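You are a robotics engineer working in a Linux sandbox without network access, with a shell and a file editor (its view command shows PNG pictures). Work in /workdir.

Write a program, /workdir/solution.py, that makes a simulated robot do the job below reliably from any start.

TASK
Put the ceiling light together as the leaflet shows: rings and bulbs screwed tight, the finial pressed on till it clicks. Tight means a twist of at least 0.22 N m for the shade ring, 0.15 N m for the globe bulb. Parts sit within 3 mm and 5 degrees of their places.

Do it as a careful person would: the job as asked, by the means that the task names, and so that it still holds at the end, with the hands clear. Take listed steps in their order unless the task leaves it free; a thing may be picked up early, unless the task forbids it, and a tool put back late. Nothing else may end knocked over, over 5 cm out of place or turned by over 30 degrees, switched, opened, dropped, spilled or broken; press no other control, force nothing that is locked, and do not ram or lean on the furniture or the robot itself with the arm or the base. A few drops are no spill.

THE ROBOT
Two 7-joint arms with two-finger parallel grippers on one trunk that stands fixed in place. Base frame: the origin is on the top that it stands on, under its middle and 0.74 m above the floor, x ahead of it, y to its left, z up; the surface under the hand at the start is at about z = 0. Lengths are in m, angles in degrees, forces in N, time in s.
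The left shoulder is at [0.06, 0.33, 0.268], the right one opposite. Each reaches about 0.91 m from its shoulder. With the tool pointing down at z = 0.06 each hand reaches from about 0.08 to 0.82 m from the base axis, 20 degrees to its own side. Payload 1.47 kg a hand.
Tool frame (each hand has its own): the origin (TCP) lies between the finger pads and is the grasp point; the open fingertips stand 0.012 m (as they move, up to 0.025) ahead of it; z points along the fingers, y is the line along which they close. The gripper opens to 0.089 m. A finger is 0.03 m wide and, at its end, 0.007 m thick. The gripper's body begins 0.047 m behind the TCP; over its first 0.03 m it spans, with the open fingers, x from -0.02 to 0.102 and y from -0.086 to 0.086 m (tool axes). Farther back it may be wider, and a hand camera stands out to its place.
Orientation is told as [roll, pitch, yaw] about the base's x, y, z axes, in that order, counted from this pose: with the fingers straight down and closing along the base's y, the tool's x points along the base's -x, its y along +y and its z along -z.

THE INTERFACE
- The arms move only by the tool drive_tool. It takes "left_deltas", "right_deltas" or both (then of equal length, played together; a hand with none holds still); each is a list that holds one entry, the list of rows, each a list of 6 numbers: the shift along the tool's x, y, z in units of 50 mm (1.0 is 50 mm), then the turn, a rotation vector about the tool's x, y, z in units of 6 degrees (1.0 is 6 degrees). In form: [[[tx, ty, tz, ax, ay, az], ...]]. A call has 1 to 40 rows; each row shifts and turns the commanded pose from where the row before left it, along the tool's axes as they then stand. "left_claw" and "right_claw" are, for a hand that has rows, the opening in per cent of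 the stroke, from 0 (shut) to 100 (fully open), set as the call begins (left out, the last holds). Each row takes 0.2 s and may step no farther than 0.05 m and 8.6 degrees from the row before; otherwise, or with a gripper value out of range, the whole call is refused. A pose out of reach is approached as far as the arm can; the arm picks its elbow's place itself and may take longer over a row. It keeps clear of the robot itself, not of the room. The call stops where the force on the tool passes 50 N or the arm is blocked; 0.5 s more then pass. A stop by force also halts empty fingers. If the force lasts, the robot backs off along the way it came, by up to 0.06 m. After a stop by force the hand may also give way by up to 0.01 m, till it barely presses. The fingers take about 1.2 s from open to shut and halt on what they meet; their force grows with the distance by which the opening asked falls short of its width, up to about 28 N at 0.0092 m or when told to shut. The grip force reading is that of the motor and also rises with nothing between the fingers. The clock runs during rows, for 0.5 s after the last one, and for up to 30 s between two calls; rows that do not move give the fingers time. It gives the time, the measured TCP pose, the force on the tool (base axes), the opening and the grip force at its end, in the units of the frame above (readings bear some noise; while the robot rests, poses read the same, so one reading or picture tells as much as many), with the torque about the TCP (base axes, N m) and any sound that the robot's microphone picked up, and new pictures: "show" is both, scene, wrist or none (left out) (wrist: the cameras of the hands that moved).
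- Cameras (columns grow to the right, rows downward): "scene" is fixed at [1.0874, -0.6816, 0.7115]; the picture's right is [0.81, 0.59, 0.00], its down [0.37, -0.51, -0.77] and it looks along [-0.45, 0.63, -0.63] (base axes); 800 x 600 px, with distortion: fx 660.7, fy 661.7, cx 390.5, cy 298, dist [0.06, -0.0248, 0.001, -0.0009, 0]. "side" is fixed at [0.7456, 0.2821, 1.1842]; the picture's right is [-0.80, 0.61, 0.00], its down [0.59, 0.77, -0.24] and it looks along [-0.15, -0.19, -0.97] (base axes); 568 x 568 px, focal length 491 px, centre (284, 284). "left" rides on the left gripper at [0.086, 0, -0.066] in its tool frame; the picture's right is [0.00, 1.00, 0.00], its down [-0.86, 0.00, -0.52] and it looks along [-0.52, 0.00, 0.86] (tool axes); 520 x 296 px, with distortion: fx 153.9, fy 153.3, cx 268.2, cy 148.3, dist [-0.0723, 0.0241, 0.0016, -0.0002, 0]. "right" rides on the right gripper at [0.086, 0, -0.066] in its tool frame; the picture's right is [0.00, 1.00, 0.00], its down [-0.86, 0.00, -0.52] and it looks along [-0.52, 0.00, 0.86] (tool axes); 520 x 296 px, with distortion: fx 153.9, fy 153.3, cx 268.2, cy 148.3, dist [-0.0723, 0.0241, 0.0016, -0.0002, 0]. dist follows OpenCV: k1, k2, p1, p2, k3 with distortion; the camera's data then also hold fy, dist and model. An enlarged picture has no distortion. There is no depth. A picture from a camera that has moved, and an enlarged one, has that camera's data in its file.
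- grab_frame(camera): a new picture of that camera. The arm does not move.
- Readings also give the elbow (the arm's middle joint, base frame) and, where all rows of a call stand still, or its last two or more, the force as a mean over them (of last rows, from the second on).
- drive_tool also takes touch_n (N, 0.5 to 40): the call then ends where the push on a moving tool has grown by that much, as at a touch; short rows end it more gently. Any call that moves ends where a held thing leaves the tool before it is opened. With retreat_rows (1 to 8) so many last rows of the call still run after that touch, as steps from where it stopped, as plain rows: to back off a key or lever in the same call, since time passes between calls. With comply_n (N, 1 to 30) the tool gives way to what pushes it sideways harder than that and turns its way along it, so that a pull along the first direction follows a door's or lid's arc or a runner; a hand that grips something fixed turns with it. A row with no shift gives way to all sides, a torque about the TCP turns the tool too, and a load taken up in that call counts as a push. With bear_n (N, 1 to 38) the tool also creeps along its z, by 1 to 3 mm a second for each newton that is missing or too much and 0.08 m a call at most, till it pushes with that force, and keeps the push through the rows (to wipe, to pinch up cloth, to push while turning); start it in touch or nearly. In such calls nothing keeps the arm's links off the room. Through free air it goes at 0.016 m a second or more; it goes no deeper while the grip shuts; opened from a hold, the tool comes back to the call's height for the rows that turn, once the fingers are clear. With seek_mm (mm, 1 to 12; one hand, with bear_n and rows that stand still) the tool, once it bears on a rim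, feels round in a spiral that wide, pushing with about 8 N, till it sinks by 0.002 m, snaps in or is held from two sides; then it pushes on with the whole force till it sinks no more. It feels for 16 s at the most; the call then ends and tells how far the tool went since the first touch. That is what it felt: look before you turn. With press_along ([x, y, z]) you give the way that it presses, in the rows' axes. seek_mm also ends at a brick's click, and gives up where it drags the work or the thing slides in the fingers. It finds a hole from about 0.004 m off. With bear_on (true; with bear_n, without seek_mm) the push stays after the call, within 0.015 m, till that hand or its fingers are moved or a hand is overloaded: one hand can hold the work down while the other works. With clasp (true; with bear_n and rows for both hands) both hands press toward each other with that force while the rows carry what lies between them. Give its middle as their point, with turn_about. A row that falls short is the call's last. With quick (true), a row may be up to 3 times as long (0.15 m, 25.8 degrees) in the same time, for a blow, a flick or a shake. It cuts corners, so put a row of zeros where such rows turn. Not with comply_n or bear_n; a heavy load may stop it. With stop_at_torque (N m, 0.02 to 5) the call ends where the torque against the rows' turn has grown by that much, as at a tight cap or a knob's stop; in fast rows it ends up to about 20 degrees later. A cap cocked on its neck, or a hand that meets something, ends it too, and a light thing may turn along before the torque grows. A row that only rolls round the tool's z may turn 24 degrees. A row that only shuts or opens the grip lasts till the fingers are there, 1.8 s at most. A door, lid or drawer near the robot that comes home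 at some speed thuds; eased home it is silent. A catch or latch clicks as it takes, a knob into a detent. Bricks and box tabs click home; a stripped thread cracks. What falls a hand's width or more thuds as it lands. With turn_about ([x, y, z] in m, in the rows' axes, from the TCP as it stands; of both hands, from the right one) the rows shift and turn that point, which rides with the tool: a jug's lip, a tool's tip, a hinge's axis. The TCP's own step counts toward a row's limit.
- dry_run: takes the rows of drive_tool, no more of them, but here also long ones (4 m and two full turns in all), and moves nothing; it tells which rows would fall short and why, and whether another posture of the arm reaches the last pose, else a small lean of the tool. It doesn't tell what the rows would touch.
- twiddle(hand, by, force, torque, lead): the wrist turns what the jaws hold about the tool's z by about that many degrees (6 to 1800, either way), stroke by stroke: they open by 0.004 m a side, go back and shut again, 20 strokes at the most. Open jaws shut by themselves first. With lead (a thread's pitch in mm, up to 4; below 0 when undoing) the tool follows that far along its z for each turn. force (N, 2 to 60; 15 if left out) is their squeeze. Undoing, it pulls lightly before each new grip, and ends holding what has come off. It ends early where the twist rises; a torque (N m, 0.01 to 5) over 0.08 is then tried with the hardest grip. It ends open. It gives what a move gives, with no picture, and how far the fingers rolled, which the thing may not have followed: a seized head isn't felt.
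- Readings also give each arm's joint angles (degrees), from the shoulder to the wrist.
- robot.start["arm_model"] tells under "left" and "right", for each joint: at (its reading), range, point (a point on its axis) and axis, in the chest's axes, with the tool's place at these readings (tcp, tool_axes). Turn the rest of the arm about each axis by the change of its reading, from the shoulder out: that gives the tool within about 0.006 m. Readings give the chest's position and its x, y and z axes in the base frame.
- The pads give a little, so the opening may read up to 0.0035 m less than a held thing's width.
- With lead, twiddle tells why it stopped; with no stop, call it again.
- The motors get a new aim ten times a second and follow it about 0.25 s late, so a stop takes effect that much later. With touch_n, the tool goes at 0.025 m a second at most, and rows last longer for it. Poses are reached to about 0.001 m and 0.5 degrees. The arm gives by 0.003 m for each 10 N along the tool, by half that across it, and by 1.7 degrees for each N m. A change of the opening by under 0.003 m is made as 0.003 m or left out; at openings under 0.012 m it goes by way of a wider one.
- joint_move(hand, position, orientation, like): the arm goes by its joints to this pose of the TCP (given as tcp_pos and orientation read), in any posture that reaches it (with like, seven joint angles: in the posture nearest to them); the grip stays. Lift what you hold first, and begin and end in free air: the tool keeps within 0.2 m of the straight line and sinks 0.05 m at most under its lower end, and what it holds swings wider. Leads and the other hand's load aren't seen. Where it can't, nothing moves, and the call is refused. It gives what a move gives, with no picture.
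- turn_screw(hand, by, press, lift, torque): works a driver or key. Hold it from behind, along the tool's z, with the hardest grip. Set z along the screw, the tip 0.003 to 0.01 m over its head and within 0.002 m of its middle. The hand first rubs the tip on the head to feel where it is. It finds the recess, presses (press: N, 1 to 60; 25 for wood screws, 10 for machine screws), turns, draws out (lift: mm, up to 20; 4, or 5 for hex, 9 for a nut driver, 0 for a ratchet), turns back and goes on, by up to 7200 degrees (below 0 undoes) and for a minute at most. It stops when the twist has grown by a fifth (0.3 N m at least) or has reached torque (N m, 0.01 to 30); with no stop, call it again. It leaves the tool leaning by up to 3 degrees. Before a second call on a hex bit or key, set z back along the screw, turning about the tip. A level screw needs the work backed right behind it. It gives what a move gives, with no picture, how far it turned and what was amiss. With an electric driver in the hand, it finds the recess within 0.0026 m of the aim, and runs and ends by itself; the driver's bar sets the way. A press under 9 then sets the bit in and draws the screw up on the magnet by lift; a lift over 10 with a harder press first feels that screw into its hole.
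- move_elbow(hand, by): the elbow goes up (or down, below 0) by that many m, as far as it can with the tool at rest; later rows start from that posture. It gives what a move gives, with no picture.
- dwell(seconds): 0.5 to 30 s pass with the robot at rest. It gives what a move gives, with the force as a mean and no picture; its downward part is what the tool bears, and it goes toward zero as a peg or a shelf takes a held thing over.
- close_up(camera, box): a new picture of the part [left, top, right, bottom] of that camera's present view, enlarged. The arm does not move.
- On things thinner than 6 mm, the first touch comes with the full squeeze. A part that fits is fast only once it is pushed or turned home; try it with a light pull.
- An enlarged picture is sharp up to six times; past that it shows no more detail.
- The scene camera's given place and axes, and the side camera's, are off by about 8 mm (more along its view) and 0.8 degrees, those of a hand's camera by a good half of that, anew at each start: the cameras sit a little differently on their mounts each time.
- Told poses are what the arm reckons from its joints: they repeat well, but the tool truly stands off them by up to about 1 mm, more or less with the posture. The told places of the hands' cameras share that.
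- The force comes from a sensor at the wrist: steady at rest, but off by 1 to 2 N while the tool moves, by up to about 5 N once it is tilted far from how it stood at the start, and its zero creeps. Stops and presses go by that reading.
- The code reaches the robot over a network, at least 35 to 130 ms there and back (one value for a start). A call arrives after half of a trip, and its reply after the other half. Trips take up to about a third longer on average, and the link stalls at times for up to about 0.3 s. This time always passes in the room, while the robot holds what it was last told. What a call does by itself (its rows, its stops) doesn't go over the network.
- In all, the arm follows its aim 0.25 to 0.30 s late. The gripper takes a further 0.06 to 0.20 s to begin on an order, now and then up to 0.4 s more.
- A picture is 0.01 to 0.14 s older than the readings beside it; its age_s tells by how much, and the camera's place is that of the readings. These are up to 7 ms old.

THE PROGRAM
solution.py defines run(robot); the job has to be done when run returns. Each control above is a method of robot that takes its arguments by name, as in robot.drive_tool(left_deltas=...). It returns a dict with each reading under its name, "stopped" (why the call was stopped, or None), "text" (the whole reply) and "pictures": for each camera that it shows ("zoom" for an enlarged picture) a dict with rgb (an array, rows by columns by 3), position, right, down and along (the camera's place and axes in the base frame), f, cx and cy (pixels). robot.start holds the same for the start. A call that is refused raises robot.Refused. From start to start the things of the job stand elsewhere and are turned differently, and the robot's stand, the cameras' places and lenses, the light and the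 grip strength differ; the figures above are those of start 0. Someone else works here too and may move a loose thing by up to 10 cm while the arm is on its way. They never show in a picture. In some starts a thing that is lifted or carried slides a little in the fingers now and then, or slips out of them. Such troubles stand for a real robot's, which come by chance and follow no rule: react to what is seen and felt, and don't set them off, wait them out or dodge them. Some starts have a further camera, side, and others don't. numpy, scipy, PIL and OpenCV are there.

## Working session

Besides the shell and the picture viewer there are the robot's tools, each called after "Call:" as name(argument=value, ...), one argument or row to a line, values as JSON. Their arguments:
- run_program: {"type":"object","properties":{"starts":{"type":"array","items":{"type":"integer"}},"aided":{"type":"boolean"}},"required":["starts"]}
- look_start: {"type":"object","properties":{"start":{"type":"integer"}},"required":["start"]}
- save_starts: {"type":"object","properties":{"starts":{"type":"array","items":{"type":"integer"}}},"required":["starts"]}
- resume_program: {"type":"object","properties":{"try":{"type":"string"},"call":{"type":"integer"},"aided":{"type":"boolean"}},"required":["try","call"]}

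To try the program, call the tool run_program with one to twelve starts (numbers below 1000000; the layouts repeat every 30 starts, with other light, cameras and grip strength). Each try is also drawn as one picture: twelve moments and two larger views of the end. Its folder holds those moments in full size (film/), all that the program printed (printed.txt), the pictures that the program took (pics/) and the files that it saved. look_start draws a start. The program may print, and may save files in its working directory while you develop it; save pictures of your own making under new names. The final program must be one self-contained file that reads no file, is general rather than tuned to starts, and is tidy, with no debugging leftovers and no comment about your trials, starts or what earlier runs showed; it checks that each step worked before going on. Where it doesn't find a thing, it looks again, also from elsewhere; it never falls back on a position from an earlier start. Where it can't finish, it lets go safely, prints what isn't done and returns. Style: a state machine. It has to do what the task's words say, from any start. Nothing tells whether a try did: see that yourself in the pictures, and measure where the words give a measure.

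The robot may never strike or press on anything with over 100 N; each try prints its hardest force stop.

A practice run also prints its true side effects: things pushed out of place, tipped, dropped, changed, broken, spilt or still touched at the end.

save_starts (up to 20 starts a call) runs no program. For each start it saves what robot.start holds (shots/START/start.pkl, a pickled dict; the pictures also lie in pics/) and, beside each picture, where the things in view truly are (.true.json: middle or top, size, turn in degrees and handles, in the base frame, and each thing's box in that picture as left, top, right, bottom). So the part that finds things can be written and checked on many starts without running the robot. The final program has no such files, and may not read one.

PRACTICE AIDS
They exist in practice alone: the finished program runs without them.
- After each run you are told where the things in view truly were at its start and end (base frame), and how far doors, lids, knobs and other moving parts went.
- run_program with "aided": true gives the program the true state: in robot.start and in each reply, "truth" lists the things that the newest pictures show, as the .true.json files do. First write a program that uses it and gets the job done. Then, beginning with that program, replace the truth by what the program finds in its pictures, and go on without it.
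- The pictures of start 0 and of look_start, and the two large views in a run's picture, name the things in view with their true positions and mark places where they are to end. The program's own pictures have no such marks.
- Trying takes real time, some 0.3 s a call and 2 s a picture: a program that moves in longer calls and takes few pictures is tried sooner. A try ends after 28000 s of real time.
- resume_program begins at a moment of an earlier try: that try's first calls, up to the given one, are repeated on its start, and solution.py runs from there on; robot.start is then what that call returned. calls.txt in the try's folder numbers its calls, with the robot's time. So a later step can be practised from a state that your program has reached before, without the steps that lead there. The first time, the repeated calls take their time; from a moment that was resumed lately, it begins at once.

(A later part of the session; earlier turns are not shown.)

```bash
cd /workdir && cat src/10_geometry.py src/20_shapes.py src/25_kit.py src/35_world.py
```

```text
import collections
import enum
import functools
import itertools

import cv2
import numpy as np
from scipy.linalg import block_diag
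from scipy.ndimage import gaussian_filter1d
from scipy.spatial import cKDTree
from scipy.spatial.transform import Rotation

MM = 0.001
UP = np.array([0.0, 0.0, 1.0])


class Setback(Exception):
    """A step did not go as it should."""


# ---------------------------------------------------------------- geometry

def unit(v):
    v = np.asarray(v, float)
    return v / (np.linalg.norm(v, axis=-1, keepdims=True) + 1e-12)


def norm(v):
    return float(np.linalg.norm(v))


def turn(rotvec):
    return cv2.Rodrigues(np.asarray(rotvec, float))[0]


def spin(axis, degrees):
    return turn(unit(axis) * np.radians(degrees))


def rotvec_of(matrix):
    return Rotation.from_matrix(matrix).as_rotvec()


def angle_between(a, b):
    return float(np.degrees(np.arccos(np.clip(unit(a) @ unit(b), -1, 1))))


def aligning(a, b):
    """The smallest rotation that takes direction a to direction b."""
    axis = np.cross(unit(a), unit(b))
    if norm(axis) < 1e-9:
        axis = np.cross(a, [0.6, 0.8, 0.0])
    return spin(axis, angle_between(a, b))


def heading(degrees, rise=0.0):
    a, b = np.radians([degrees, rise])
    return np.array([np.cos(a) * np.cos(b), np.sin(a) * np.cos(b), np.sin(b)])


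def bearing_of(direction):
    return float(np.degrees(np.arctan2(direction[1], direction[0])))


def circle(radius, step):
    """Angles of points that lie about one step apart on a circle."""
    count = max(8, int(2 * np.pi * radius / step))
    return np.arange(count) * (2 * np.pi / count)


def cylindrical(radius, angles, height):
    return np.stack(np.broadcast_arrays(radius * np.cos(angles), radius * np.sin(angles), height), -1)


class Pose:
    """A rigid frame: position p and axes R (as columns)."""

    def __init__(self, p=(0, 0, 0), R=np.eye(3)):
        self.p, self.R = np.array(p, float), np.array(R, float)

    def __mul__(self, other):
        return Pose(self.p + self.R @ other.p, self.R @ other.R)

    def inverse(self):
        return Pose(-self.R.T @ self.p, self.R.T)

    def outward(self, points):
        return np.asarray(points, float) @ self.R.T + self.p

    def inward(self, points):
        return (np.asarray(points, float) - self.p) @ self.R

    def shifted(self, by):
        return Pose(self.p + by, self.R)

    def at_height(self, z):
        return Pose([self.p[0], self.p[1], z], self.R)

    def turned(self, rotation, about):
        return Pose(about + rotation @ (self.p - about), rotation @ self.R)

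    def toward(self, other, share):
        swing = rotvec_of(self.R.T @ other.R)
        return Pose(self.p + share * (other.p - self.p), self.R @ turn(share * swing))

    def degrees_to(self, other):
        return float(np.degrees(norm(rotvec_of(self.R.T @ other.R))))

    @property
    def axis(self):
        return self.R[:, 2]


# ---------------------------------------------------------------- shapes

TABLE, BOARD, BLACK, BRASS, WHITE, STEEL, GREEN, COPPER, WOOD, ROBOT = range(10)


class Lathe:
    """A shape of revolution: rows of radius (mm), height (mm) and the material up to the next row.

    The outline runs outward along the foot, up the outside and back inward."""

    def __init__(self, outline):
        rows = np.array(outline, float)
        self.r, self.h = rows[:, 0] * MM, rows[:, 1] * MM
        self.material = rows[:-1, 2].astype(int)
        self.dr, self.dh = np.diff(self.r), np.diff(self.h)
        self.radius, self.height = self.r.max(), self.h.max()
        self.reach = np.hypot(self.r, self.h - self.height / 2).max()

    def beyond(self, points):
        """How far points, counted from the middle, lie outside the shape's bounds in each direction."""
        return np.stack([np.hypot(points[:, 0], points[:, 1]) - self.radius, abs(points[:, 2]) - self.height / 2], 1)

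    def contour(self, eye, step):
        """Points and tangents of the edges that an eye may see."""
        off_axis, bearing = np.hypot(eye[0], eye[1]) + 1e-9, np.arctan2(eye[1], eye[0])
        level = self.dh * self.r[:-1] + self.dr * (eye[2] - self.h[:-1])
        points, tangents = [], []
        for k, (r, h, dr, dh) in enumerate(zip(self.r, self.h, self.dr, self.dh)):
            if r > 0:
                a = circle(r, step)
                before, after = (self.dh[j] * off_axis * np.cos(a) > level[j] for j in (k - 1, k))
                a = bearing + a[(before != after) | (after & (self.material[k] != self.material[k - 1]))]
                points.append(cylindrical(r, a, h))
                tangents.append(cylindrical(1.0, a + np.pi / 2, 0.0))
            if abs(level[k]) < abs(dh) * off_axis:
                count = int(np.hypot(dr, dh) / step + 0.5)
                share = (np.arange(count) + 0.5) / max(count, 1)
                for a in bearing + np.array([-1, 1]) * np.arccos(level[k] / (dh * off_axis)):
                    points.append(cylindrical(r + share * dr, a, h + share * dh))
                    tangents.append(unit(cylindrical(dr, np.full(count, a), dh)))
        return np.concatenate(points), np.concatenate(tangents)

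    def cast(self, eye, rays):
        """Distance to the first surface along each ray, and its material."""
        r, h, dr = self.r[:-1], self.h[:-1], self.dr
        dh = np.where(self.dh == 0, 1e-5, self.dh)
        x, y, z = rays[:, :1], rays[:, 1:2], rays[:, 2:]
        k = dh * r + dr * (eye[2] - h)
        a = dh ** 2 * (x * x + y * y) - (dr * z) ** 2
        b = dh ** 2 * (x * eye[0] + y * eye[1]) - k * dr * z
        c = dh ** 2 * (eye[0] ** 2 + eye[1] ** 2) - k * k
        with np.errstate(all="ignore"):
            root = np.sqrt(b * b - a * c)
            t = np.stack([(-b - root) / a, (-b + root) / a])
            share = (eye[2] + t * z - h) / dh
            t = np.where((share >= 0) & (share <= 1) & (t > 0), t, np.inf).min(0)
        return t.min(1), self.material[t.argmin(1)]

    @functools.cache
    def skin(self, step):
        """Points all over the surface, with their normals and materials."""
        points, normals, materials = [], [], []
        for r, h, dr, dh, material in zip(self.r, self.h, self.dr, self.dh, self.material):
            count = int(np.hypot(dr, dh) / step + 0.8)
            for share in np.arange(count) / max(count, 1):
                a = circle(r + share * dr, step)
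                points.append(cylindrical(r + share * dr, a, h + share * dh))
                normals.append(unit(cylindrical(dh, a, -dr)))
                materials.append(np.full(len(a), material))
        return np.concatenate(points), np.concatenate(normals), np.concatenate(materials)


class Block:
    """A box of one material; its size is in mm."""

    def __init__(self, size, material):
        self.half, self.material = np.array(size, float) * MM / 2, material
        self.height, self.reach = 2 * self.half[2], norm(self.half)

    def beyond(self, points):
        return abs(points) - self.half

    def _ticks(self, axis, step):
        return np.linspace(-1, 1, int(2 * self.half[axis] / step) + 2)

    def contour(self, eye, step):
        eye = eye - self.half * UP
        points, tangents = [], []
        for axis, first, second in itertools.product(range(3), (-1, 1), (-1, 1)):
            corner, way = np.roll([0, first, second], axis), np.eye(3)[axis]
            if (corner * eye > self.half).sum() == 1:
                ticks = self._ticks(axis, step)[1:-1, None]
                points.append((corner + ticks * way + UP) * self.half)
                tangents.append(np.ones_like(ticks) * way)
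        return np.concatenate(points), np.concatenate(tangents)

    def cast(self, eye, rays):
        eye = eye - self.half * UP
        with np.errstate(all="ignore"):
            t = np.stack([(-self.half - eye) / rays, (self.half - eye) / rays])
        enter, leave = t.min(0).max(1), t.max(0).min(1)
        return np.where((enter < leave) & (enter > 0), enter, np.inf), self.material

    @functools.cache
    def skin(self, step):
        points, normals = [], []
        for axis, side in itertools.product(range(3), (-1, 1)):
            face = np.array(list(itertools.product(
                *([side] if k == axis else self._ticks(k, step) for k in range(3)))))
            points.append((face + UP) * self.half)
            normals.append(np.tile(side * np.eye(3)[axis], (len(face), 1)))
        points = np.concatenate(points)
        return points, np.concatenate(normals), np.full(len(points), self.material)


class Body:
    """A shape at a pose; the pose's origin is the middle of its foot."""

    def __init__(self, shape, pose):
        self.shape, self.pose = shape, pose
        self.middle = self.point(shape.height / 2)

    def point(self, height):
        return self.pose.p + height * self.pose.axis

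    @property
    def tilt(self):
        return angle_between(self.pose.axis, UP)

    def skin(self, step):
        return self.pose.outward(self.shape.skin(step)[0])

    def within(self, frame):
        """This body, whose pose is told in that frame, in the frame's outer coordinates."""
        return Body(self.shape, frame * self.pose)

    def nudged(self, shift, swing):
        return Body(self.shape, self.pose.turned(turn(swing), self.middle).shifted(shift))

    def cast(self, eye, rays):
        """Which rays pass near, and for those the distance to the surface and its material."""
        way = self.middle - eye
        near = np.flatnonzero(way @ way - np.maximum(rays @ way, 0) ** 2 < self.shape.reach ** 2)
        if not len(near):
            return near, np.empty(0), TABLE
        return (near, *self.shape.cast(self.pose.inward(eye), rays[near] @ self.pose.R))


def first_hits(eye, rays, bodies):
    """For each ray the distance to the nearest surface, its material and its body's index."""
    distance = np.full(len(rays), np.inf)
    material, owner = np.full(len(rays), TABLE), np.full(len(rays), -1)
    for index, body in enumerate(bodies):
        near, far, kind = body.cast(eye, rays)
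        if len(near):
            front = far < distance[near]
            hit = near[front]
            distance[hit], material[hit], owner[hit] = far[front], np.broadcast_to(kind, far.shape)[front], index
    return distance, material, owner


def solid(material, *outline):
    return [(r, h, material) for r, h in outline]


def pipe(bore, outside, height, bevel, material):
    inner, outer = bore / 2, outside / 2
    return solid(material, (inner + bevel, 0), (outer - 0.4, 0), (outer, 0.4), (outer, height - 0.4),
                 (outer - 0.4, height), (inner + bevel, height), (inner, height - bevel), (inner, bevel),
                 (inner + bevel, 0))


# ---------------------------------------------------------------- the kit

DISH = Body(Lathe(solid(COPPER, (0, 0), (130, 0), (130, 12), (124, 20), (0, 20))), Pose())
SOCKET = Lathe(solid(BLACK, (0, 0), (18.9, 0), (18.9, 58), (17, 60), (15.5, 60), (14, 58.5), (14, 39), (0, 39)))
SOCKETS = [Body(SOCKET, Pose(0.094 * heading(angle) + 0.02 * UP)) for angle in (60, 180, 300)]
ROD = Body(Lathe(solid(STEEL, (0, 0), (5, 0), (5, 91), (4, 92), (0, 92))), Pose(0.02 * UP))

WORK_BOARD = Body(Block((340, 880, 12), BOARD), Pose([0.005, 0, -0.012]))
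CLEATS = [Body(Block((12, 80, 14), WOOD), Pose(0.138 * heading(angle), spin(UP, angle))) for angle in range(0, 360, 90)]
HOLDERS = [Body(Lathe(pipe(28.2, 40, 16, 0.8, WOOD)), Pose([x, 0.205, 0])) for x in (-0.085, 0.015, 0.115)]
LEAFLET = Body(Block((6, 420, 300), WHITE), Pose(0.002 * UP, spin([0, 1, 0], -30)))


class Kind(Lathe):
    """A sort of part. Lengths are given in mm.

    posts: the sockets or the rod that take one each. home: the height of its foot over the post's
    foot when fitted. waist: the height and the width at which it is gripped. lying: its tilt when
    it lies on its side. thread: the pitch, the length that is screwed, and the twist (N m) to apply."""

    def __init__(self, name, outline, posts, home, waist, lying=None, two_ended=False, thread=(0, 0, 0)):
        super().__init__(outline)
        self.name, self.posts, self.home, self.lying, self.two_ended = name, posts, home * MM, lying, two_ended
        self.waist, self.width = np.array(waist) * MM
        self.pitch, self.thread, self.twist = np.array(thread) * [MM, MM, 1]

    def at_home(self, post):
        return Body(self, post.pose.shifted(self.home * UP))

    def postures(self):
        """The ways in which it can rest over the origin, the upright one first."""
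        bearings = range(0, 180 if self.two_ended else 360, 30) if self.lying else []
        axes = [UP] + [heading(bearing, 90 - self.lying) for bearing in bearings]
        bodies = [Body(self, Pose(R=aligning(UP, axis))) for axis in axes]
        return [body.within(Pose(-np.append(body.middle[:2], body.skin(0.003)[:, 2].min()))) for body in bodies]


SLEEVE = Kind("socket sleeve", pipe(39.8, 49.5, 34, 1.2, BRASS), SOCKETS, 0, (22, 49), lying=90, two_ended=True)
TUBE = Kind("stem tube", pipe(11.5, 18, 82, 0.8, BRASS), [ROD], 0, (62, 17.5), lying=90, two_ended=True)
FINIAL = Kind("finial", solid(BRASS, (0, 0), (9.1, 0), (9.5, 0.4), (9.5, 12), (11, 16), (11, 24), (3, 33), (0, 33)),
              [ROD], 82, (20, 21.5), lying=93)
SHADE = Kind("enamel shade", solid(GREEN, (20.5, 0), (28, 0), (62.5, 13.5), (67.2, 29.3))
             + solid(WHITE, (63, 30.3), (59.5, 15.5), (28, 2.2), (20.5, 2.2), (20.5, 0)), SOCKETS, 34, (30, 4.5))
RING = Kind("shade ring", pipe(39.4, 52.5, 16, 1.6, BLACK), SOCKETS, 37, (16, 52.5), two_ended=True,
            thread=(3.0, 9, 0.31))
BULB = Kind("globe bulb", solid(STEEL, (0, 0), (6, 0), (12.6, 5)) + solid(WHITE, (13, 24.3), *(
    (22.5 * np.cos(a), 53.5 + 22.5 * np.sin(a)) for a in np.linspace(-0.68, np.pi / 2, 11))),
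    SOCKETS, 39, (53.5, 44.8), lying=78, thread=(3.6, 7, 0.23))
LEAFLET_ORDER = (SLEEVE, TUBE, FINIAL, SHADE, RING, BULB)


# ---------------------------------------------------------------- what is known of the bench

WORK_AREA = np.array([[0.2, -0.68], [0.8, 0.68]])
SHARED_AREA = np.array([[0.35, -0.3], [0.7, 0.3]])


def balance_colours(views, on_board):
    """Set each camera's colour cast by the pixels that on_board(view, pixels) picks."""
    for camera in {view.camera for view in views}:
        colours = np.concatenate([view.colours(view.grid(8))[on_board(view, view.grid(8))]
                                  for view in views if view.camera is camera])
        if len(colours) > 50:
            camera.gain = camera.gain * np.float32(colour_of(TONES[BOARD]) / np.median(colours, axis=0))


def overlap(body, other):
    """The share of a body that lies within another, round one of its own material."""
    if not (isinstance(other.shape, Lathe) and np.isin(body.shape.material, other.shape.material).all()):
        return 0.0
    x, y, z = other.pose.inward(body.skin(0.005)).T
    return np.mean((np.hypot(x, y) < other.shape.radius + MM) & (z > -MM) & (z < other.shape.height + MM))


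class World:
    """The lamp's frame, the things that stay put, the loose parts and the parts fitted so far.

    misfits are the posts whose thread didn't catch the part that is being fitted."""

    def __init__(self):
        self.frame = self.board = Pose()
        self.fixtures, self.leaflet, self.loose = [], [], []
        self.fitted, self.misfits = {}, set()

    def lamp(self, frame):
        """The canopy and the parts that sit on it without play."""
        screwed = [body for body in self.fitted.values() if body.shape.pitch]
        return [body.within(frame) for body in [DISH, ROD] + SOCKETS + screwed]

    def surroundings(self):
        slipped_on = [body.within(self.frame) for body in self.fitted.values() if not body.shape.pitch]
        return self.fixtures + self.leaflet + self.loose + slipped_on

    def bodies(self, without=None):
        return [body for body in self.lamp(self.frame) + self.surroundings() if body is not without]

    def open_posts(self, kind):
        return [post for post in kind.posts if (kind, post) not in self.fitted]

    def loose_parts(self, kind):
        return [body for body in self.loose if body.shape is kind]

    def missing(self, kind):
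        return len(self.open_posts(kind)) - len(self.loose_parts(kind))

    def headroom(self, points, margin=0.0):
        """How far the lowest of these points stands over the table or the board, widened by margin."""
        on_board = (abs(self.board.inward(points)[:, :2]) < WORK_BOARD.shape.half[:2] + margin).all(1)
        return float((points[:, 2] - on_board * WORK_BOARD.shape.height).min())

    def _set_lamp(self, frame):
        self.frame = frame
        self.fixtures = [body.within(frame) for body in [WORK_BOARD] + CLEATS + HOLDERS]
        self.board = self.fixtures[0].pose

    def spot_lamp(self, views):
        """Find the canopy roughly by its colours. Tells whether it shows."""
        def central(view, pixels):
            rays = view.rays(pixels)
            ground = view.pose.p + rays * view.pose.p[2] / np.maximum(-rays[..., 2:], 1e-3)
            return (abs(ground[..., :2] - SHARED_AREA.mean(0)) < [0.15, 0.4]).all(-1)

        balance_colours(views, central)
        clues = [Clues(view, []) for view in views]
        places = ground_grid(*SHARED_AREA, 0.012) + WORK_BOARD.shape.height * UP
        copper = evidence(DISH, places, clues, 40)
        kept, turns = np.argsort(-copper)[:60], [Pose(R=spin(UP, angle)) for angle in range(-60, 60, 6)]
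        black = np.array([np.mean([evidence(socket.within(turned), places[kept], clues) for socket in SOCKETS], 0)
                          for turned in turns])
        k, place = np.unravel_index((black + copper[kept]).argmax(), black.shape)
        self._set_lamp(turns[k].shifted(places[kept[place]]))
        return black[k, place] + copper[kept[place]] > 0.3

    def calibrate(self, views):
        """Measure the canopy's place, and with it how the cameras sit and tint. Tells whether that worked."""
        cameras = list(dict.fromkeys(view.camera for view in views))

        def build(x):
            for camera, error in zip(cameras, x[3:].reshape(-1, 6)):
                camera.mount_error = Pose(error[:3], turn(error[3:]))
            return self.lamp(self.frame * Pose([x[0], x[1], 0], spin(UP, x[2])))

        balance_colours(views, lambda view, pixels: view.expected(pixels, self.bodies())[1] == BOARD)
        spread = np.concatenate([[0.012, 0.012, 5]] + [camera.mount_spread for camera in cameras])
        fit = fit_edges(build, spread, views, self.fixtures, (25, 15, 10, 6, 4, 2, 1, 1))
        self._set_lamp(fit.bodies[0].pose)
        return fit.support > 0.6

    def find_leaflet(self, views):
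        others = self.lamp(self.frame) + self.fixtures
        clues = [Clues(view, others) for view in views]
        places = ground_grid((0.15, -0.3), (0.45, 0.3), 0.012)
        guesses = [LEAFLET.within(Pose(R=spin(UP, angle))) for angle in range(-30, 31, 5)]
        scores = np.array([evidence(guess, places, clues, 200, halo=0) for guess in guesses])
        k, place = np.unravel_index(scores.argmax(), scores.shape)
        fit = fit_edges(lambda x: [guesses[k].within(Pose(places[place] + [x[0], x[1], 0], spin(UP, x[2])))],
                        [0.02, 0.02, 6], views, others, (40, 30, 20, 12, 6, 4))
        if fit.support > 0.4:
            self.leaflet = fit.bodies

    def register(self, views, others=()):
        """Measure the lamp as the first view sees it, and shift the other views to agree. Gives the support."""
        start = self.frame.at_height(WORK_BOARD.shape.height)
        for view in views:
            view.slack = 1e-5 if view.camera is views[0].camera else 0.002
        fit = fit_edges(lambda x: self.lamp(start * Pose(x[:3], spin(UP, x[3]))), [0.002, 0.002, 0.0003, 2],
                        views, self.surroundings() + list(others), (6, 3, 1.5, 1))
        if fit.support > 0.4:
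            self.frame = fit.bodies[0].pose
            for view, shift in zip(views, fit.shifts):
                view.told, view.slack = view.told.shifted(-shift), view.slack / 8
        return fit.support

    def measure(self, body, views, reaches=(8, 4, 2, 1)):
        """A loose part as the views show it, resting on the bench if it is near it, and that fit."""
        others = self.bodies(without=body)
        if body.shape is BULB and self.post_under(body):
            plumb = Body(BULB, Pose(body.point(BULB.waist) - BULB.waist * UP))
            return refine(plumb, views, others, reaches, swing=1e-5)
        found, fit = refine(body, views, others, reaches, shift=(0.006, 0.006, 0.002))
        gap = self.headroom(found.skin(0.003))
        if abs(gap) < 0.005 and fit.support > 0.2:
            found, fit = refine(found.within(Pose(-gap * UP)), views, others, (3, 1.5, 1), shift=(0.004, 0.004, 1e-5))
        if found.shape.two_ended and found.tilt > 120:
            found = found.nudged(0.0, np.pi * found.pose.R[:, 0])
        return found, fit

    def _best_of(self, guesses, views):
        """Of several guesses at one part, the one that fits best, measured."""
        rough = sorted((refine(guess, views, self.bodies(), (6, 3, 1.5), swing=0.08) for guess in guesses),
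                       key=lambda found: -found[1].support)
        return max((self.measure(body, views, (5, 3, 1.5)) for body, _ in rough[:2]),
                   key=lambda found: found[1].support + 0.08 * (found[0].tilt < 10 and found[0].shape.two_ended))

    def discover(self, kind, views):
        """Look all over these views for parts of a kind that aren't accounted for."""
        if not self.missing(kind):
            return
        clues = [Clues(view, self.bodies()) for view in views]
        level = [body for body in self.bodies() if body.shape in (WORK_BOARD.shape, DISH.shape, SHADE)]
        places = laid_on(ground_grid(*WORK_AREA, max(0.005, kind.radius / 6)), level)
        for body in self.loose:
            if body.shape is not SHADE:
                places = places[np.linalg.norm((places - body.middle)[:, :2], axis=1) > body.shape.radius + 0.005]
        on_posts = [[kind.at_home(post).within(self.frame.shifted(kind.thread / 2 * UP))]
                    for post in self.open_posts(kind)]
        spots = itertools.islice(likely_spots(kind.postures, places, clues), self.missing(kind) + 6)
        doubtful = []
        for guesses in itertools.chain(spots, on_posts):
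            if any(norm(guesses[0].middle - body.middle) < kind.radius for body in self.loose_parts(kind)):
                continue
            body, fit = self._best_of(guesses[:4] + [guess for guess in guesses[4:] if guess.tilt < 1], views)
            if fit.support > 0.55:
                self._admit(body)
            elif fit.support > 0.4:
                doubtful.append((fit.support, body))
            if not self.missing(kind):
                break
        for _, body in sorted(doubtful, key=lambda entry: -entry[0]):
            self._admit(body)

    def _admit(self, body):
        if self.missing(body.shape) and max(overlap(body, other) for other in self.bodies()) < 0.3:
            self.loose.append(body)

    def follow(self, part, views):
        """Measure a loose part anew. Gives it as it lies now, or None if it has left its place."""
        self.loose.remove(part)
        found = [self.measure(part, views)]
        if part.shape is FINIAL or found[0][1].support < 0.6:
            ground = Pose(np.append(part.middle[:2], part.skin(0.003)[:, 2].min()))
            found.append(self._best_of([posture.within(ground) for posture in part.shape.postures], views))
        body, fit = max(found, key=lambda entry: entry[1].support + 0.03 * (entry is found[0]))
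        if fit.support < 0.35:
            return None
        self.loose.append(body)
        return body

    def review(self, parts, views):
        """Drop those of these loose parts that the views show to be gone, and seek them again."""
        for part in parts:
            found, fit = self.measure(part, views)
            shifted = fit.support > 0.5 and norm(found.middle - part.middle) > 0.008
            if fit.edges > 60 and (shifted or fit.support < 0.25):
                self.loose.remove(part)
                self.discover(part.shape, views)

    def post_under(self, part):
        """The post that a loose part has been set onto, if any."""
        for post in self.open_posts(part.shape):
            x, y, z = (self.frame * post.pose).inward(part.pose.p)
            if np.hypot(x, y) < 0.007 and part.shape.home - 0.005 < z < post.shape.height - 0.005 and part.tilt < 30:
                return post
        return None

    def posts_for(self, part):
        """The posts on which a part may yet be fitted."""
        posts = [post for post in self.open_posts(part.shape) if post not in self.misfits]
        under = self.post_under(part)
        return [under] if under in posts else posts

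    def note_misfit(self, kind, post):
        self.misfits.add(post)
        if self.misfits.issuperset(self.open_posts(kind)):
            self.misfits = {post} if len(self.misfits) > 1 else set()
```

```bash
cd /workdir && cat src/40_kinematics.py src/50_rig.py src/60_planner.py
```

```text
# ---------------------------------------------------------------- the arms

TOOL_DOWN = np.diag([-1.0, 1.0, -1.0])
FULL_OPENING = 0.089
LIMBS = [Lathe(solid(ROBOT, (0, 0), (radius, 0), (radius, length), (0, length)))
         for radius, length in ((52, 320), (48, 150), (52, 390), (45, 150), (42, 190))]


def tool_axes(yaw, pitch=0.0, roll=0.0):
    return Rotation.from_euler("xyz", [roll, pitch, yaw], degrees=True).as_matrix() @ TOOL_DOWN


class Kinematics:
    """Joint angles to poses and back, for one arm."""

    def __init__(self, model, chest):
        self.rest = np.array(model["at"], float)
        self.low, self.high = np.array(model["range"], float).T
        self.points, self.axes = np.array(model["point"]) + chest, unit(model["axis"])
        self.tool = Pose(np.array(model["tcp"]) + chest,
                         Rotation.from_matrix(np.array(model["tool_axes"]).T).as_matrix())

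    def forward(self, joints):
        """The tool's pose, and each joint's point and axis."""
        p, R = np.zeros(3), np.eye(3)
        points, axes = np.empty((7, 3)), np.empty((7, 3))
        for k, angle in enumerate(np.radians(joints - self.rest)):
            points[k], axes[k] = p + R @ self.points[k], R @ self.axes[k]
            R = R @ turn(self.axes[k] * angle)
            p = points[k] - R @ self.points[k]
        return Pose(p, R) * self.tool, points, axes

    def solve(self, goal, seed=(20, 10, 0, 110, 0, 60, 0), margin=8.0):
        """Joint angles near seed that reach goal without twisting the upper arm further, or None."""
        joints, free = np.array(seed, float), [0, 1, 3, 4, 5, 6]
        for _ in range(30):
            tool, points, axes = self.forward(joints)
            error = np.concatenate([goal.p - tool.p, 0.3 * cv2.Rodrigues(goal.R @ tool.R.T)[0][:, 0]])
            if norm(error) < 2e-4:
                joints[6] = (joints[6] + 180) % 360 - 180
                inside = (joints > self.low + margin).all() and (joints < self.high - margin).all()
                return joints if inside else None
            jacobian = np.concatenate([np.cross(axes, tool.p - points), 0.3 * axes], 1)[free].T
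            step = np.degrees(np.linalg.solve(jacobian.T @ jacobian + 1e-4 * np.eye(6), jacobian.T @ error))
            joints[free] += step * min(1.0, 35 / abs(step).max())
        return None

    def within_reach(self, point):
        return norm((point - self.points[1])[:2]) < 0.78

    def roll_left(self, joints, way=1):
        """How many degrees the wrist can still roll about the fingers: forward, or back with way -1."""
        return max(self.high[6] - 14 - way * np.sign(self.axes[6] @ self.tool.axis) * joints[6], 0.0)

    def limbs(self, joints):
        """The upper arm, the elbow, the forearm, the wrist and the strut beside it."""
        _, (_, shoulder, bend, elbow, wrist, _, _), (_, _, _, hinge, fore, knuckle, _) = self.forward(joints)
        back = fore * np.sign(fore @ (elbow - wrist))
        hinge, knuckle = np.sign(shoulder[1]) * np.array([hinge, knuckle])
        spans = ((shoulder, bend - shoulder), (elbow - 0.05 * hinge, hinge), (wrist - 0.04 * back, back),
                 (wrist - 0.045 * knuckle, knuckle), (wrist + 0.075 * knuckle, back - 0.3 * knuckle))
        return [Body(shape, Pose(start, aligning(UP, way))) for shape, (start, way) in zip(LIMBS, spans)]


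def finger_reach(width):
    """How far the fingertips stand ahead of the TCP at this opening."""
    return np.sqrt(0.055 ** 2 - (width / 2 - 0.009) ** 2) - 0.030


def box(x, y, z, frame=Pose()):
    """A piece of the robot that spans these ranges (mm)."""
    return Body(Block([abs(b - a) for a, b in (x, y, z)], ROBOT),
                frame * Pose(np.array([np.mean(x), np.mean(y), min(z)]) * MM))


@functools.cache
def hand_boxes(width):
    """The hand with its camera, in the tool's frame."""
    tip, half = finger_reach(width) / MM, width / MM / 2
    knuckle = 62 + 0.54 * half
    fingers = [box((-15, 15), (side * half, side * (half + thick)), (tip - back, tip - front))
               for side in (-1, 1) for thick, front, back in ((7, 0, 22), (12, 22, 52), (27, 44, 66))]
    return fingers + [
        box((-20, 20), (-knuckle, knuckle), (-80, -50)),
        box((-37, 37), (-50, 50), (-150, -70)),
        box((-60, -33), (-20, 20), (-130, -80)),
        box((-50, 50), (-50, 50), (-260, -150)),
        box((37, 100), (-10, 10), (-140, -90)),
        box((-15, 15), (-15, 15), (-30, 0), Pose([0.086, 0, -0.066], spin([0, 1, 0], -31.2)))]


@functools.cache
def hand_corners(width):
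    return np.concatenate([piece.skin(1.0) for piece in hand_boxes(width)])


class Arm:
    """One arm. aim is its commanded pose, from which drive_tool counts its rows."""

    def __init__(self, rig, side):
        self.rig, self.side, self.sign = rig, side, 1 if side == "left" else -1
        self.model = Kinematics(rig.readings["arm_model"][side], np.array(rig.readings["chest position"]))
        self.camera_mount = self.pose.inverse() * camera_pose(rig.readings["pictures"][side])
        self.aim = self.pose
        self.lookout = Pose([0.5, 0.48 * self.sign, 0.3], tool_axes(270 * self.sign))

    def reading(self, name):
        return np.array(self.rig.readings[f"{self.side}_{name}"], float)

    @property
    def pose(self):
        return Pose(self.reading("tcp_pos"), tool_axes(*self.reading("orientation")[::-1]))

    @property
    def joints(self):
        return self.reading("joint angles")

    @property
    def width(self):
        return float(np.clip(self.reading("grip_width"), 0, FULL_OPENING))

    def _play(self, rows, goal, opening=None, **options):
        """Play rows of shifts (m) and turns (degrees) that lead to goal. Gives the reason for a stop, if any."""
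        if opening is not None:
            options[f"{self.side}_claw"] = float(np.clip(100 * opening / FULL_OPENING, 0, 100))
        rows, stopped = (np.array(rows) / np.repeat([0.05, 6.0], 3)).tolist(), None
        while rows and not stopped:
            stopped = self.rig.call("drive_tool", **{f"{self.side}_deltas": [rows[:40]]}, **options)["stopped"]
            rows = rows[40:]
        self._note_aim(goal, stopped or "bear_n" in options)
        return stopped

    def _note_aim(self, goal, astray):
        there = norm(self.pose.p - goal.p) < 0.0012 and self.pose.degrees_to(goal) < 0.8
        self.aim = goal if there and not astray else self.pose

    def follow(self, legs, rest=0, **options):
        """Go in straight lines; each leg is a pose and the length of its rows."""
        rows, start = [], self.aim
        for goal, step in legs:
            count = int(max(norm(goal.p - start.p) / step, start.degrees_to(goal) / 8)) + 1
            poses = [start.toward(goal, k / count) for k in range(count + 1)]
            moves = [before.inverse() * after for before, after in zip(poses, poses[1:])]
            rows += [[*move.p, *np.degrees(rotvec_of(move.R))] for move in moves]
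            start = goal
        return self._play(rows + [[0.0] * 6] * rest, start, **options)

    def move(self, goal, step=0.03, **options):
        """Go straight to a pose through free air and come to rest there."""
        for _ in range(3):
            stopped = self.follow([(goal, step)], rest=1, **options)
            if stopped:
                raise Setback(stopped)
            if self.aim is goal:
                return
        if norm(self.pose.p - goal.p) > 0.003:
            raise Setback("the hand fell short of its pose")

    def hold(self, rows=1, **options):
        return self._play([[0.0] * 6] * rows, self.aim, **options)

    def push(self, by, rows=1):
        """Shift the commanded pose by this much, wherever the hand is held up."""
        return self._play([[*(self.pose.R.T @ by / rows), 0, 0, 0]] * rows, self.aim)

    def twist(self, degrees, about=Pose(), step=23.0, rest=0, **options):
        """Turn about the z axis of a frame that rides with the tool."""
        count = int(abs(degrees) / (step if about.axis[2] == 1 else min(step, 8.4))) + 1
        rows = [[0, 0, 0, *(about.axis * degrees / count)]] * count + [[0.0] * 6] * rest
        if about.p.any():
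            options["turn_about"] = about.p.tolist()
        return self._play(rows, self.aim * Pose().turned(spin(about.axis, degrees), about.p), **options)

    def fly(self, goal, joints):
        orientation = Rotation.from_matrix(goal.R @ TOOL_DOWN).as_euler("xyz", degrees=True)
        stopped = self.rig.call("joint_move", hand=self.side, position=goal.p.tolist(),
                                orientation=orientation.tolist(), like=joints.tolist())["stopped"]
        self._note_aim(goal, stopped)
        if stopped:
            raise Setback(stopped)

    def holds(self, kind):
        return max(kind.width - 0.005, 0.0015) < self.width < kind.width + 0.004

    def bodies(self):
        return [piece.within(self.pose) for piece in hand_boxes(self.width)] + self.model.limbs(self.joints)


class Rig:
    """The robot, with its latest readings and the sounds that it has heard."""

    def __init__(self, robot):
        self.robot, self.readings, self.sounds = robot, robot.start, []
        pictures = robot.start["pictures"]
        self.cameras = {name: Camera(name, pictures[name]) for name in ("left", "right", "scene")}
        self.scene_pose = camera_pose(pictures["scene"])
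        self.arms = [Arm(self, side) for side in ("left", "right")]

    def call(self, control, **arguments):
        reply = getattr(self.robot, control)(**arguments)
        if "left_tcp_pos" in reply:
            self.readings = reply
        self.sounds += [line for line in reply["text"].splitlines() if line.startswith("heard")]
        return reply

    def heard(self, *words):
        return any(word in sound for word in words for sound in self.sounds)

    def _view(self, camera, corners):
        picture = self.call("close_up", camera=camera.name, box=[int(k) for k in np.ravel(corners)])["pictures"]["zoom"]
        return View(camera, picture, [body for arm in self.arms for body in arm.bodies()])

    def overview(self):
        return self._view(self.cameras["scene"], [(0, 0), self.cameras["scene"].size])

    def look_down(self, arm):
        """A wide view of what lies ahead of a hand's fingers."""
        camera = self.cameras[arm.side]
        return self._view(camera, camera.size * [(0.2, 0), (0.82, 0.62)])

    def look_at(self, point, radius, arm=None):
        """An enlarged view of a ball of space, from that arm's hand or else from the scene camera."""
        camera = self.cameras[arm.side if arm else "scene"]
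        local = (arm.pose * arm.camera_mount if arm else self.scene_pose).inward(point)
        local = local + radius * np.concatenate([np.eye(3)[:2], -np.eye(3)[:2]]) @ aligning(UP, local).T
        flat = np.clip(local / np.maximum(local[:, 2:], 0.01), [-1.6, -1, 1], [1.6, 1, 1])
        pixels = cv2.projectPoints(flat, np.zeros(3), np.zeros(3), camera.matrix, camera.distortion)[0][:, 0]
        low = np.clip(pixels.min(0), 0, camera.size - 40)
        return self._view(camera, [low, np.clip(pixels.max(0), low + 40, camera.size)])


# ---------------------------------------------------------------- planning

TRAVEL_HEIGHT = 0.17
TOP_GRIP = 0.012
STRAIGHT = 8.0

Pick = collections.namedtuple("Pick", "cost arm part tool opening post")
Place = collections.namedtuple("Place", "cost post tool")


def clearance(points, pieces):
    """The least distance from these points to these boxes and cylinders."""
    beyond = [piece.shape.beyond(piece.pose.inward(points) - piece.shape.height / 2 * UP) for piece in pieces]
    return float(np.sqrt(min((np.maximum(gaps, 0) ** 2).sum(1).min(initial=1.0) for gaps in beyond)))


def crowding(gap):
    """The cost of passing this close to something."""
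    return np.inf if gap < 0.0015 else (max(0.012 - gap, 0) / 0.005) ** 2


def aloft(tool, load=None):
    """This pose, raised till the hand and its load are above everything on the bench."""
    points = np.concatenate([hand_corners(0.02), hand_corners(FULL_OPENING)] + ([load.skin(0.005)] if load else []))
    return tool.shifted(max(TRAVEL_HEIGHT - tool.outward(points)[:, 2].min(), 0) * UP)


def slant(load):
    """The angle between the fingers and the axis of the part in them."""
    return 180 - load.tilt


def rim_grasps(shade):
    for bearing, flip in itertools.product(range(0, 360, 15), (0, 180)):
        wall = shade.pose * Pose(R=spin(UP, bearing)) * Pose([0, 0.0651, 0.03], tool_axes(0, roll=-15) @ spin(UP, flip))
        yield 0.0, wall.shifted((0.011 - finger_reach(SHADE.width)) * wall.axis)


def grasp_attitudes(part):
    """Yields costs and tool axes with which a part can be taken across its waist."""
    if part.tilt < 35:
        upright = aligning(UP, part.pose.axis) if part.tilt > 4 else np.eye(3)
        for yaw, lean in itertools.product(range(0, 360, 15), (0, -20, 20)):
            yield abs(lean) / 5, upright @ tool_axes(yaw, lean)
        return
    ends = (0, 180) if part.shape.two_ended else (0,)
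    skews = (0, -18, 18, -36, 36) if part.shape is BULB else (0,)
    for end, skew, lean, roll, flip in itertools.product(ends, skews, range(0, 61, 10), (0, -18, 18), (0, 180)):
        axes = tool_axes(bearing_of(part.pose.axis) + end + skew, lean) @ spin(UP, flip)
        yield (lean / 45) ** 2 + (skew / 30) ** 2 + (roll / 16) ** 2, spin(part.pose.axis, roll) @ axes


def as_held(part, tool):
    """The part in the tool's frame; of a two-ended one, the end that points away from the hand is its foot."""
    load = part.within(tool.inverse())
    return load.nudged(0.0, np.pi * load.pose.R[:, 0]) if part.shape.two_ended and load.tilt < 90 else load


class Planner:
    """Finds grasps, placings and ways for one arm, while the other waits at its lookout."""

    def __init__(self, world, arm, without=()):
        self.world, self.arm = world, arm
        idle = next(other for other in arm.rig.arms if other is not arm)
        bodies = [body for body in world.bodies() if body not in without and body.shape is not WORK_BOARD.shape]
        bodies += [piece.within(idle.lookout) for piece in hand_boxes(FULL_OPENING)]
        bodies += idle.model.limbs(idle.model.solve(idle.lookout))
        self.points = np.concatenate([body.skin(0.005 if isinstance(body.shape, Lathe) else 0.012) for body in bodies])
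        self.index = cKDTree(self.points, balanced_tree=False)
        self.sparse = self.points[np.unique(np.round(self.points / 0.012), axis=0, return_index=True)[1]]

    def elbow_room(self, pieces):
        """How far these limbs or loads keep from everything."""
        lowest = min(min(piece.pose.p[2], piece.point(piece.shape.height)[2]) - piece.shape.radius for piece in pieces)
        return clearance(self.sparse[self.sparse[:, 2] > lowest - 0.025], pieces)

    def room(self, tool, *widths):
        """How far the hand keeps from everything, at each of these openings; 0 if it meets the bench."""
        if min(self.world.headroom(tool.outward(hand_corners(width)), 0.002) for width in widths) < 0.001:
            return 0.0
        local = tool.inward(self.points[self.index.query_ball_point(tool.outward([0.01, 0, -0.09]), 0.14)])
        local = local[(local[:, 2] < 0.05) & (abs(local[:, 1]) < 0.11) & (abs(local[:, 0] - 0.025) < 0.11)]
        return min(0.025, *(clearance(local, hand_boxes(width)) for width in widths))

    def strain(self, tool, load=None):
        """The cost of the arm's postures on the way down to this pose."""
        low = self.arm.model.solve(tool)
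        high = None if low is None else self.arm.model.solve(aloft(tool, load))
        if high is None or abs(high - low).max() > 50 or self.elbow_room(self.arm.model.limbs(low)) < 0.012:
            return np.inf
        stretched, folded = max(50 - min(low[3], high[3]), 0) / 20, max(low[3] - 150, 0) / 15
        straight_wrist = max(25 - min(abs(low[5]), abs(high[5])), 0) / 10
        across = max(-self.arm.sign * (tool.p[1] - self.world.frame.p[1]), -0.1) / 0.1
        return stretched ** 2 + folded ** 2 + straight_wrist ** 2 + across + 1 + abs(high - self.arm.joints).max() / 400

    def grasps(self, part):
        """Yields costs and tool poses that hold a part with the fingertips off the bench."""
        if part.shape is SHADE:
            yield from rim_grasps(part)
            return
        width, reach = part.shape.width, finger_reach(part.shape.width)
        depths = ((0, TOP_GRIP),) if part.tilt < 35 else ((0, reach - 0.014), (1.5, reach - 0.007))
        for (cost, axes), (extra, ahead) in itertools.product(grasp_attitudes(part), depths):
            load = as_held(part, Pose(R=axes))
            waist = axes @ load.point(part.shape.waist)
            tool = Pose(waist - ahead * axes[:, 2], axes)
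            tool = tool.shifted(max(0.002 - self.world.headroom(tool.outward(hand_corners(width)), 0.002), 0) * UP)
            x, _, z = tool.inward(waist)
            bite = min(0.015 - abs(x), reach - z)
            if bite > 0.004:
                yield cost + extra + (slant(load) / 45) ** 2 + (max(0.008 - bite, 0) / 0.003) ** 2, tool

    def picks(self, part, shunned):
        """Yields the ways to pick up a part, roughly the best first."""
        width, options = part.shape.width, []
        for cost, tool in self.grasps(part):
            cost += 5 * sum(norm(tool.p - bad.p) < 0.015 and tool.degrees_to(bad) < 25 for bad in shunned)
            for play, extra in ((0.01, 1.2), (0.02, 0)):
                price = cost + extra + crowding(self.room(tool, width, width + play))
                if not np.isfinite(price):
                    break
                options.append(Pick(price, self.arm, part, tool, width + play, None))
        for pick in sorted(options, key=lambda pick: pick.cost):
            above = [pick.tool.shifted(height * UP) for height in (0.015, 0.03, 0.05, 0.08)]
            if min(self.room(tool, pick.opening) for tool in above) > 0.0015:
                cost = pick.cost + self.strain(pick.tool, as_held(part, pick.tool))
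                if np.isfinite(cost):
                    yield pick._replace(cost=cost)

    def offers(self, part, shunned):
        """Yields good ways to pick up a part, each with a post and with the cost of fitting it there."""
        posts, places = self.world.posts_for(part), {}
        for pick in sorted(itertools.islice(self.picks(part, shunned), 120), key=lambda pick: pick.cost):
            load = as_held(part, pick.tool)
            attitude = tuple(np.round(load.pose.axis, 1))
            for post in posts:
                served = sum(place is not None for key, place in places.items() if key[0] is post)
                if (post, attitude) not in places and served < 3:
                    place = places[post, attitude] = self.best_place(load, [post])
                    if place:
                        yield pick._replace(cost=pick.cost + place.cost, post=post)

    def best_place(self, load, posts):
        """The best way to set the part in the hand onto one of these posts, or None."""
        kind, model, options = load.shape, self.arm.model, []
        for post, angle in itertools.product(posts, range(0, 360, 15)):
            foot = post.within(self.world.frame).point(kind.home + kind.thread)
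            tool = Pose(foot, spin(UP, angle)) * load.pose.inverse()
            cost = crowding(self.room(tool, kind.width, kind.width + 0.012))
            if np.isfinite(cost):
                cost += self.strain(tool, load)
            if np.isfinite(cost) and kind.pitch:
                cost += 600 / (model.roll_left(model.solve(tool)) + 10) if slant(load) < STRAIGHT else 6
            options.append(Place(cost, post, tool))
        return cheapest(options)

    def clear_spot(self, part, tool):
        """The tool's pose that lays a part, taken with this grasp, in the open with its top toward the shoulder."""
        load, shoulder = part.within(tool.inverse()), self.arm.model.points[1]
        ground = np.append(part.middle[:2], part.skin(0.003)[:, 2].min())
        options = []
        for spot in self.world.board.outward(ground_grid((-0.1, -0.36), (0.11, 0.37), 0.04) + 0.012 * UP):
            gap = self.index.query(spot + 0.02 * UP)[0] - part.shape.reach
            swing = spin(UP, bearing_of(shoulder - spot) - bearing_of(part.pose.axis) if part.tilt > 35 else 0)
            laid = tool.turned(swing, ground).shifted(spot - ground)
            if gap > 0.01 and self.room(laid, part.shape.width + 0.012) > 0.004:
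                options.append(Place(self.strain(laid, load) - 100 * min(gap, 0.06), None, laid))
        return cheapest(options)

    def stand_over(self, point, yaws):
        """The easiest of these poses with the fingers pointing down at a point."""
        return min((Pose(point, tool_axes(yaw)) for yaw in yaws), key=self.strain)

    def route(self, start, end, load, depth=3):
        """The postures between these two by which the arm keeps clear of everything."""
        model, gaps, heights = self.arm.model, [], []
        for joints in np.linspace(start, end, 3 + int(abs(end - start).max() / 8)):
            tool = model.forward(joints)[0]
            pieces = model.limbs(joints) + ([load.within(tool)] if load else [])
            gaps.append(min(self.room(tool, self.arm.width), self.elbow_room(pieces)))
            heights.append(tool.p[2])
        if min(gaps) >= min(0.015, gaps[0], gaps[-1]) and min(heights) > min(heights[0], heights[-1]) - 0.035:
            return []
        middle = (start + end) / 2
        tool = model.forward(middle)[0]
        via = model.solve(tool.at_height(max(tool.p[2], heights[0], heights[-1]) + 0.03), middle, margin=1)
        if via is None or not depth:
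            raise Setback("there is no clear way for the arm")
        return self.route(start, via, load, depth - 1) + [via] + self.route(via, end, load, depth - 1)


def first_of_best_plan(offers, parts, posts):
    """Share the posts out among the parts at the least cost, and give the easiest pick of that plan."""
    best = {(part, post): cheapest(pick for pick in offers if pick.part is part and pick.post is post)
            for part in parts for post in posts}
    plans = [[best[pair] for pair in zip(parts, order)] for order in itertools.permutations(posts)]
    return cheapest(min(plans, key=lambda plan: sum(pick.cost if pick else 100 for pick in plan)))


def cheapest(options):
    return min((option for option in options if option and np.isfinite(option.cost)),
               key=lambda option: option.cost, default=None)
```

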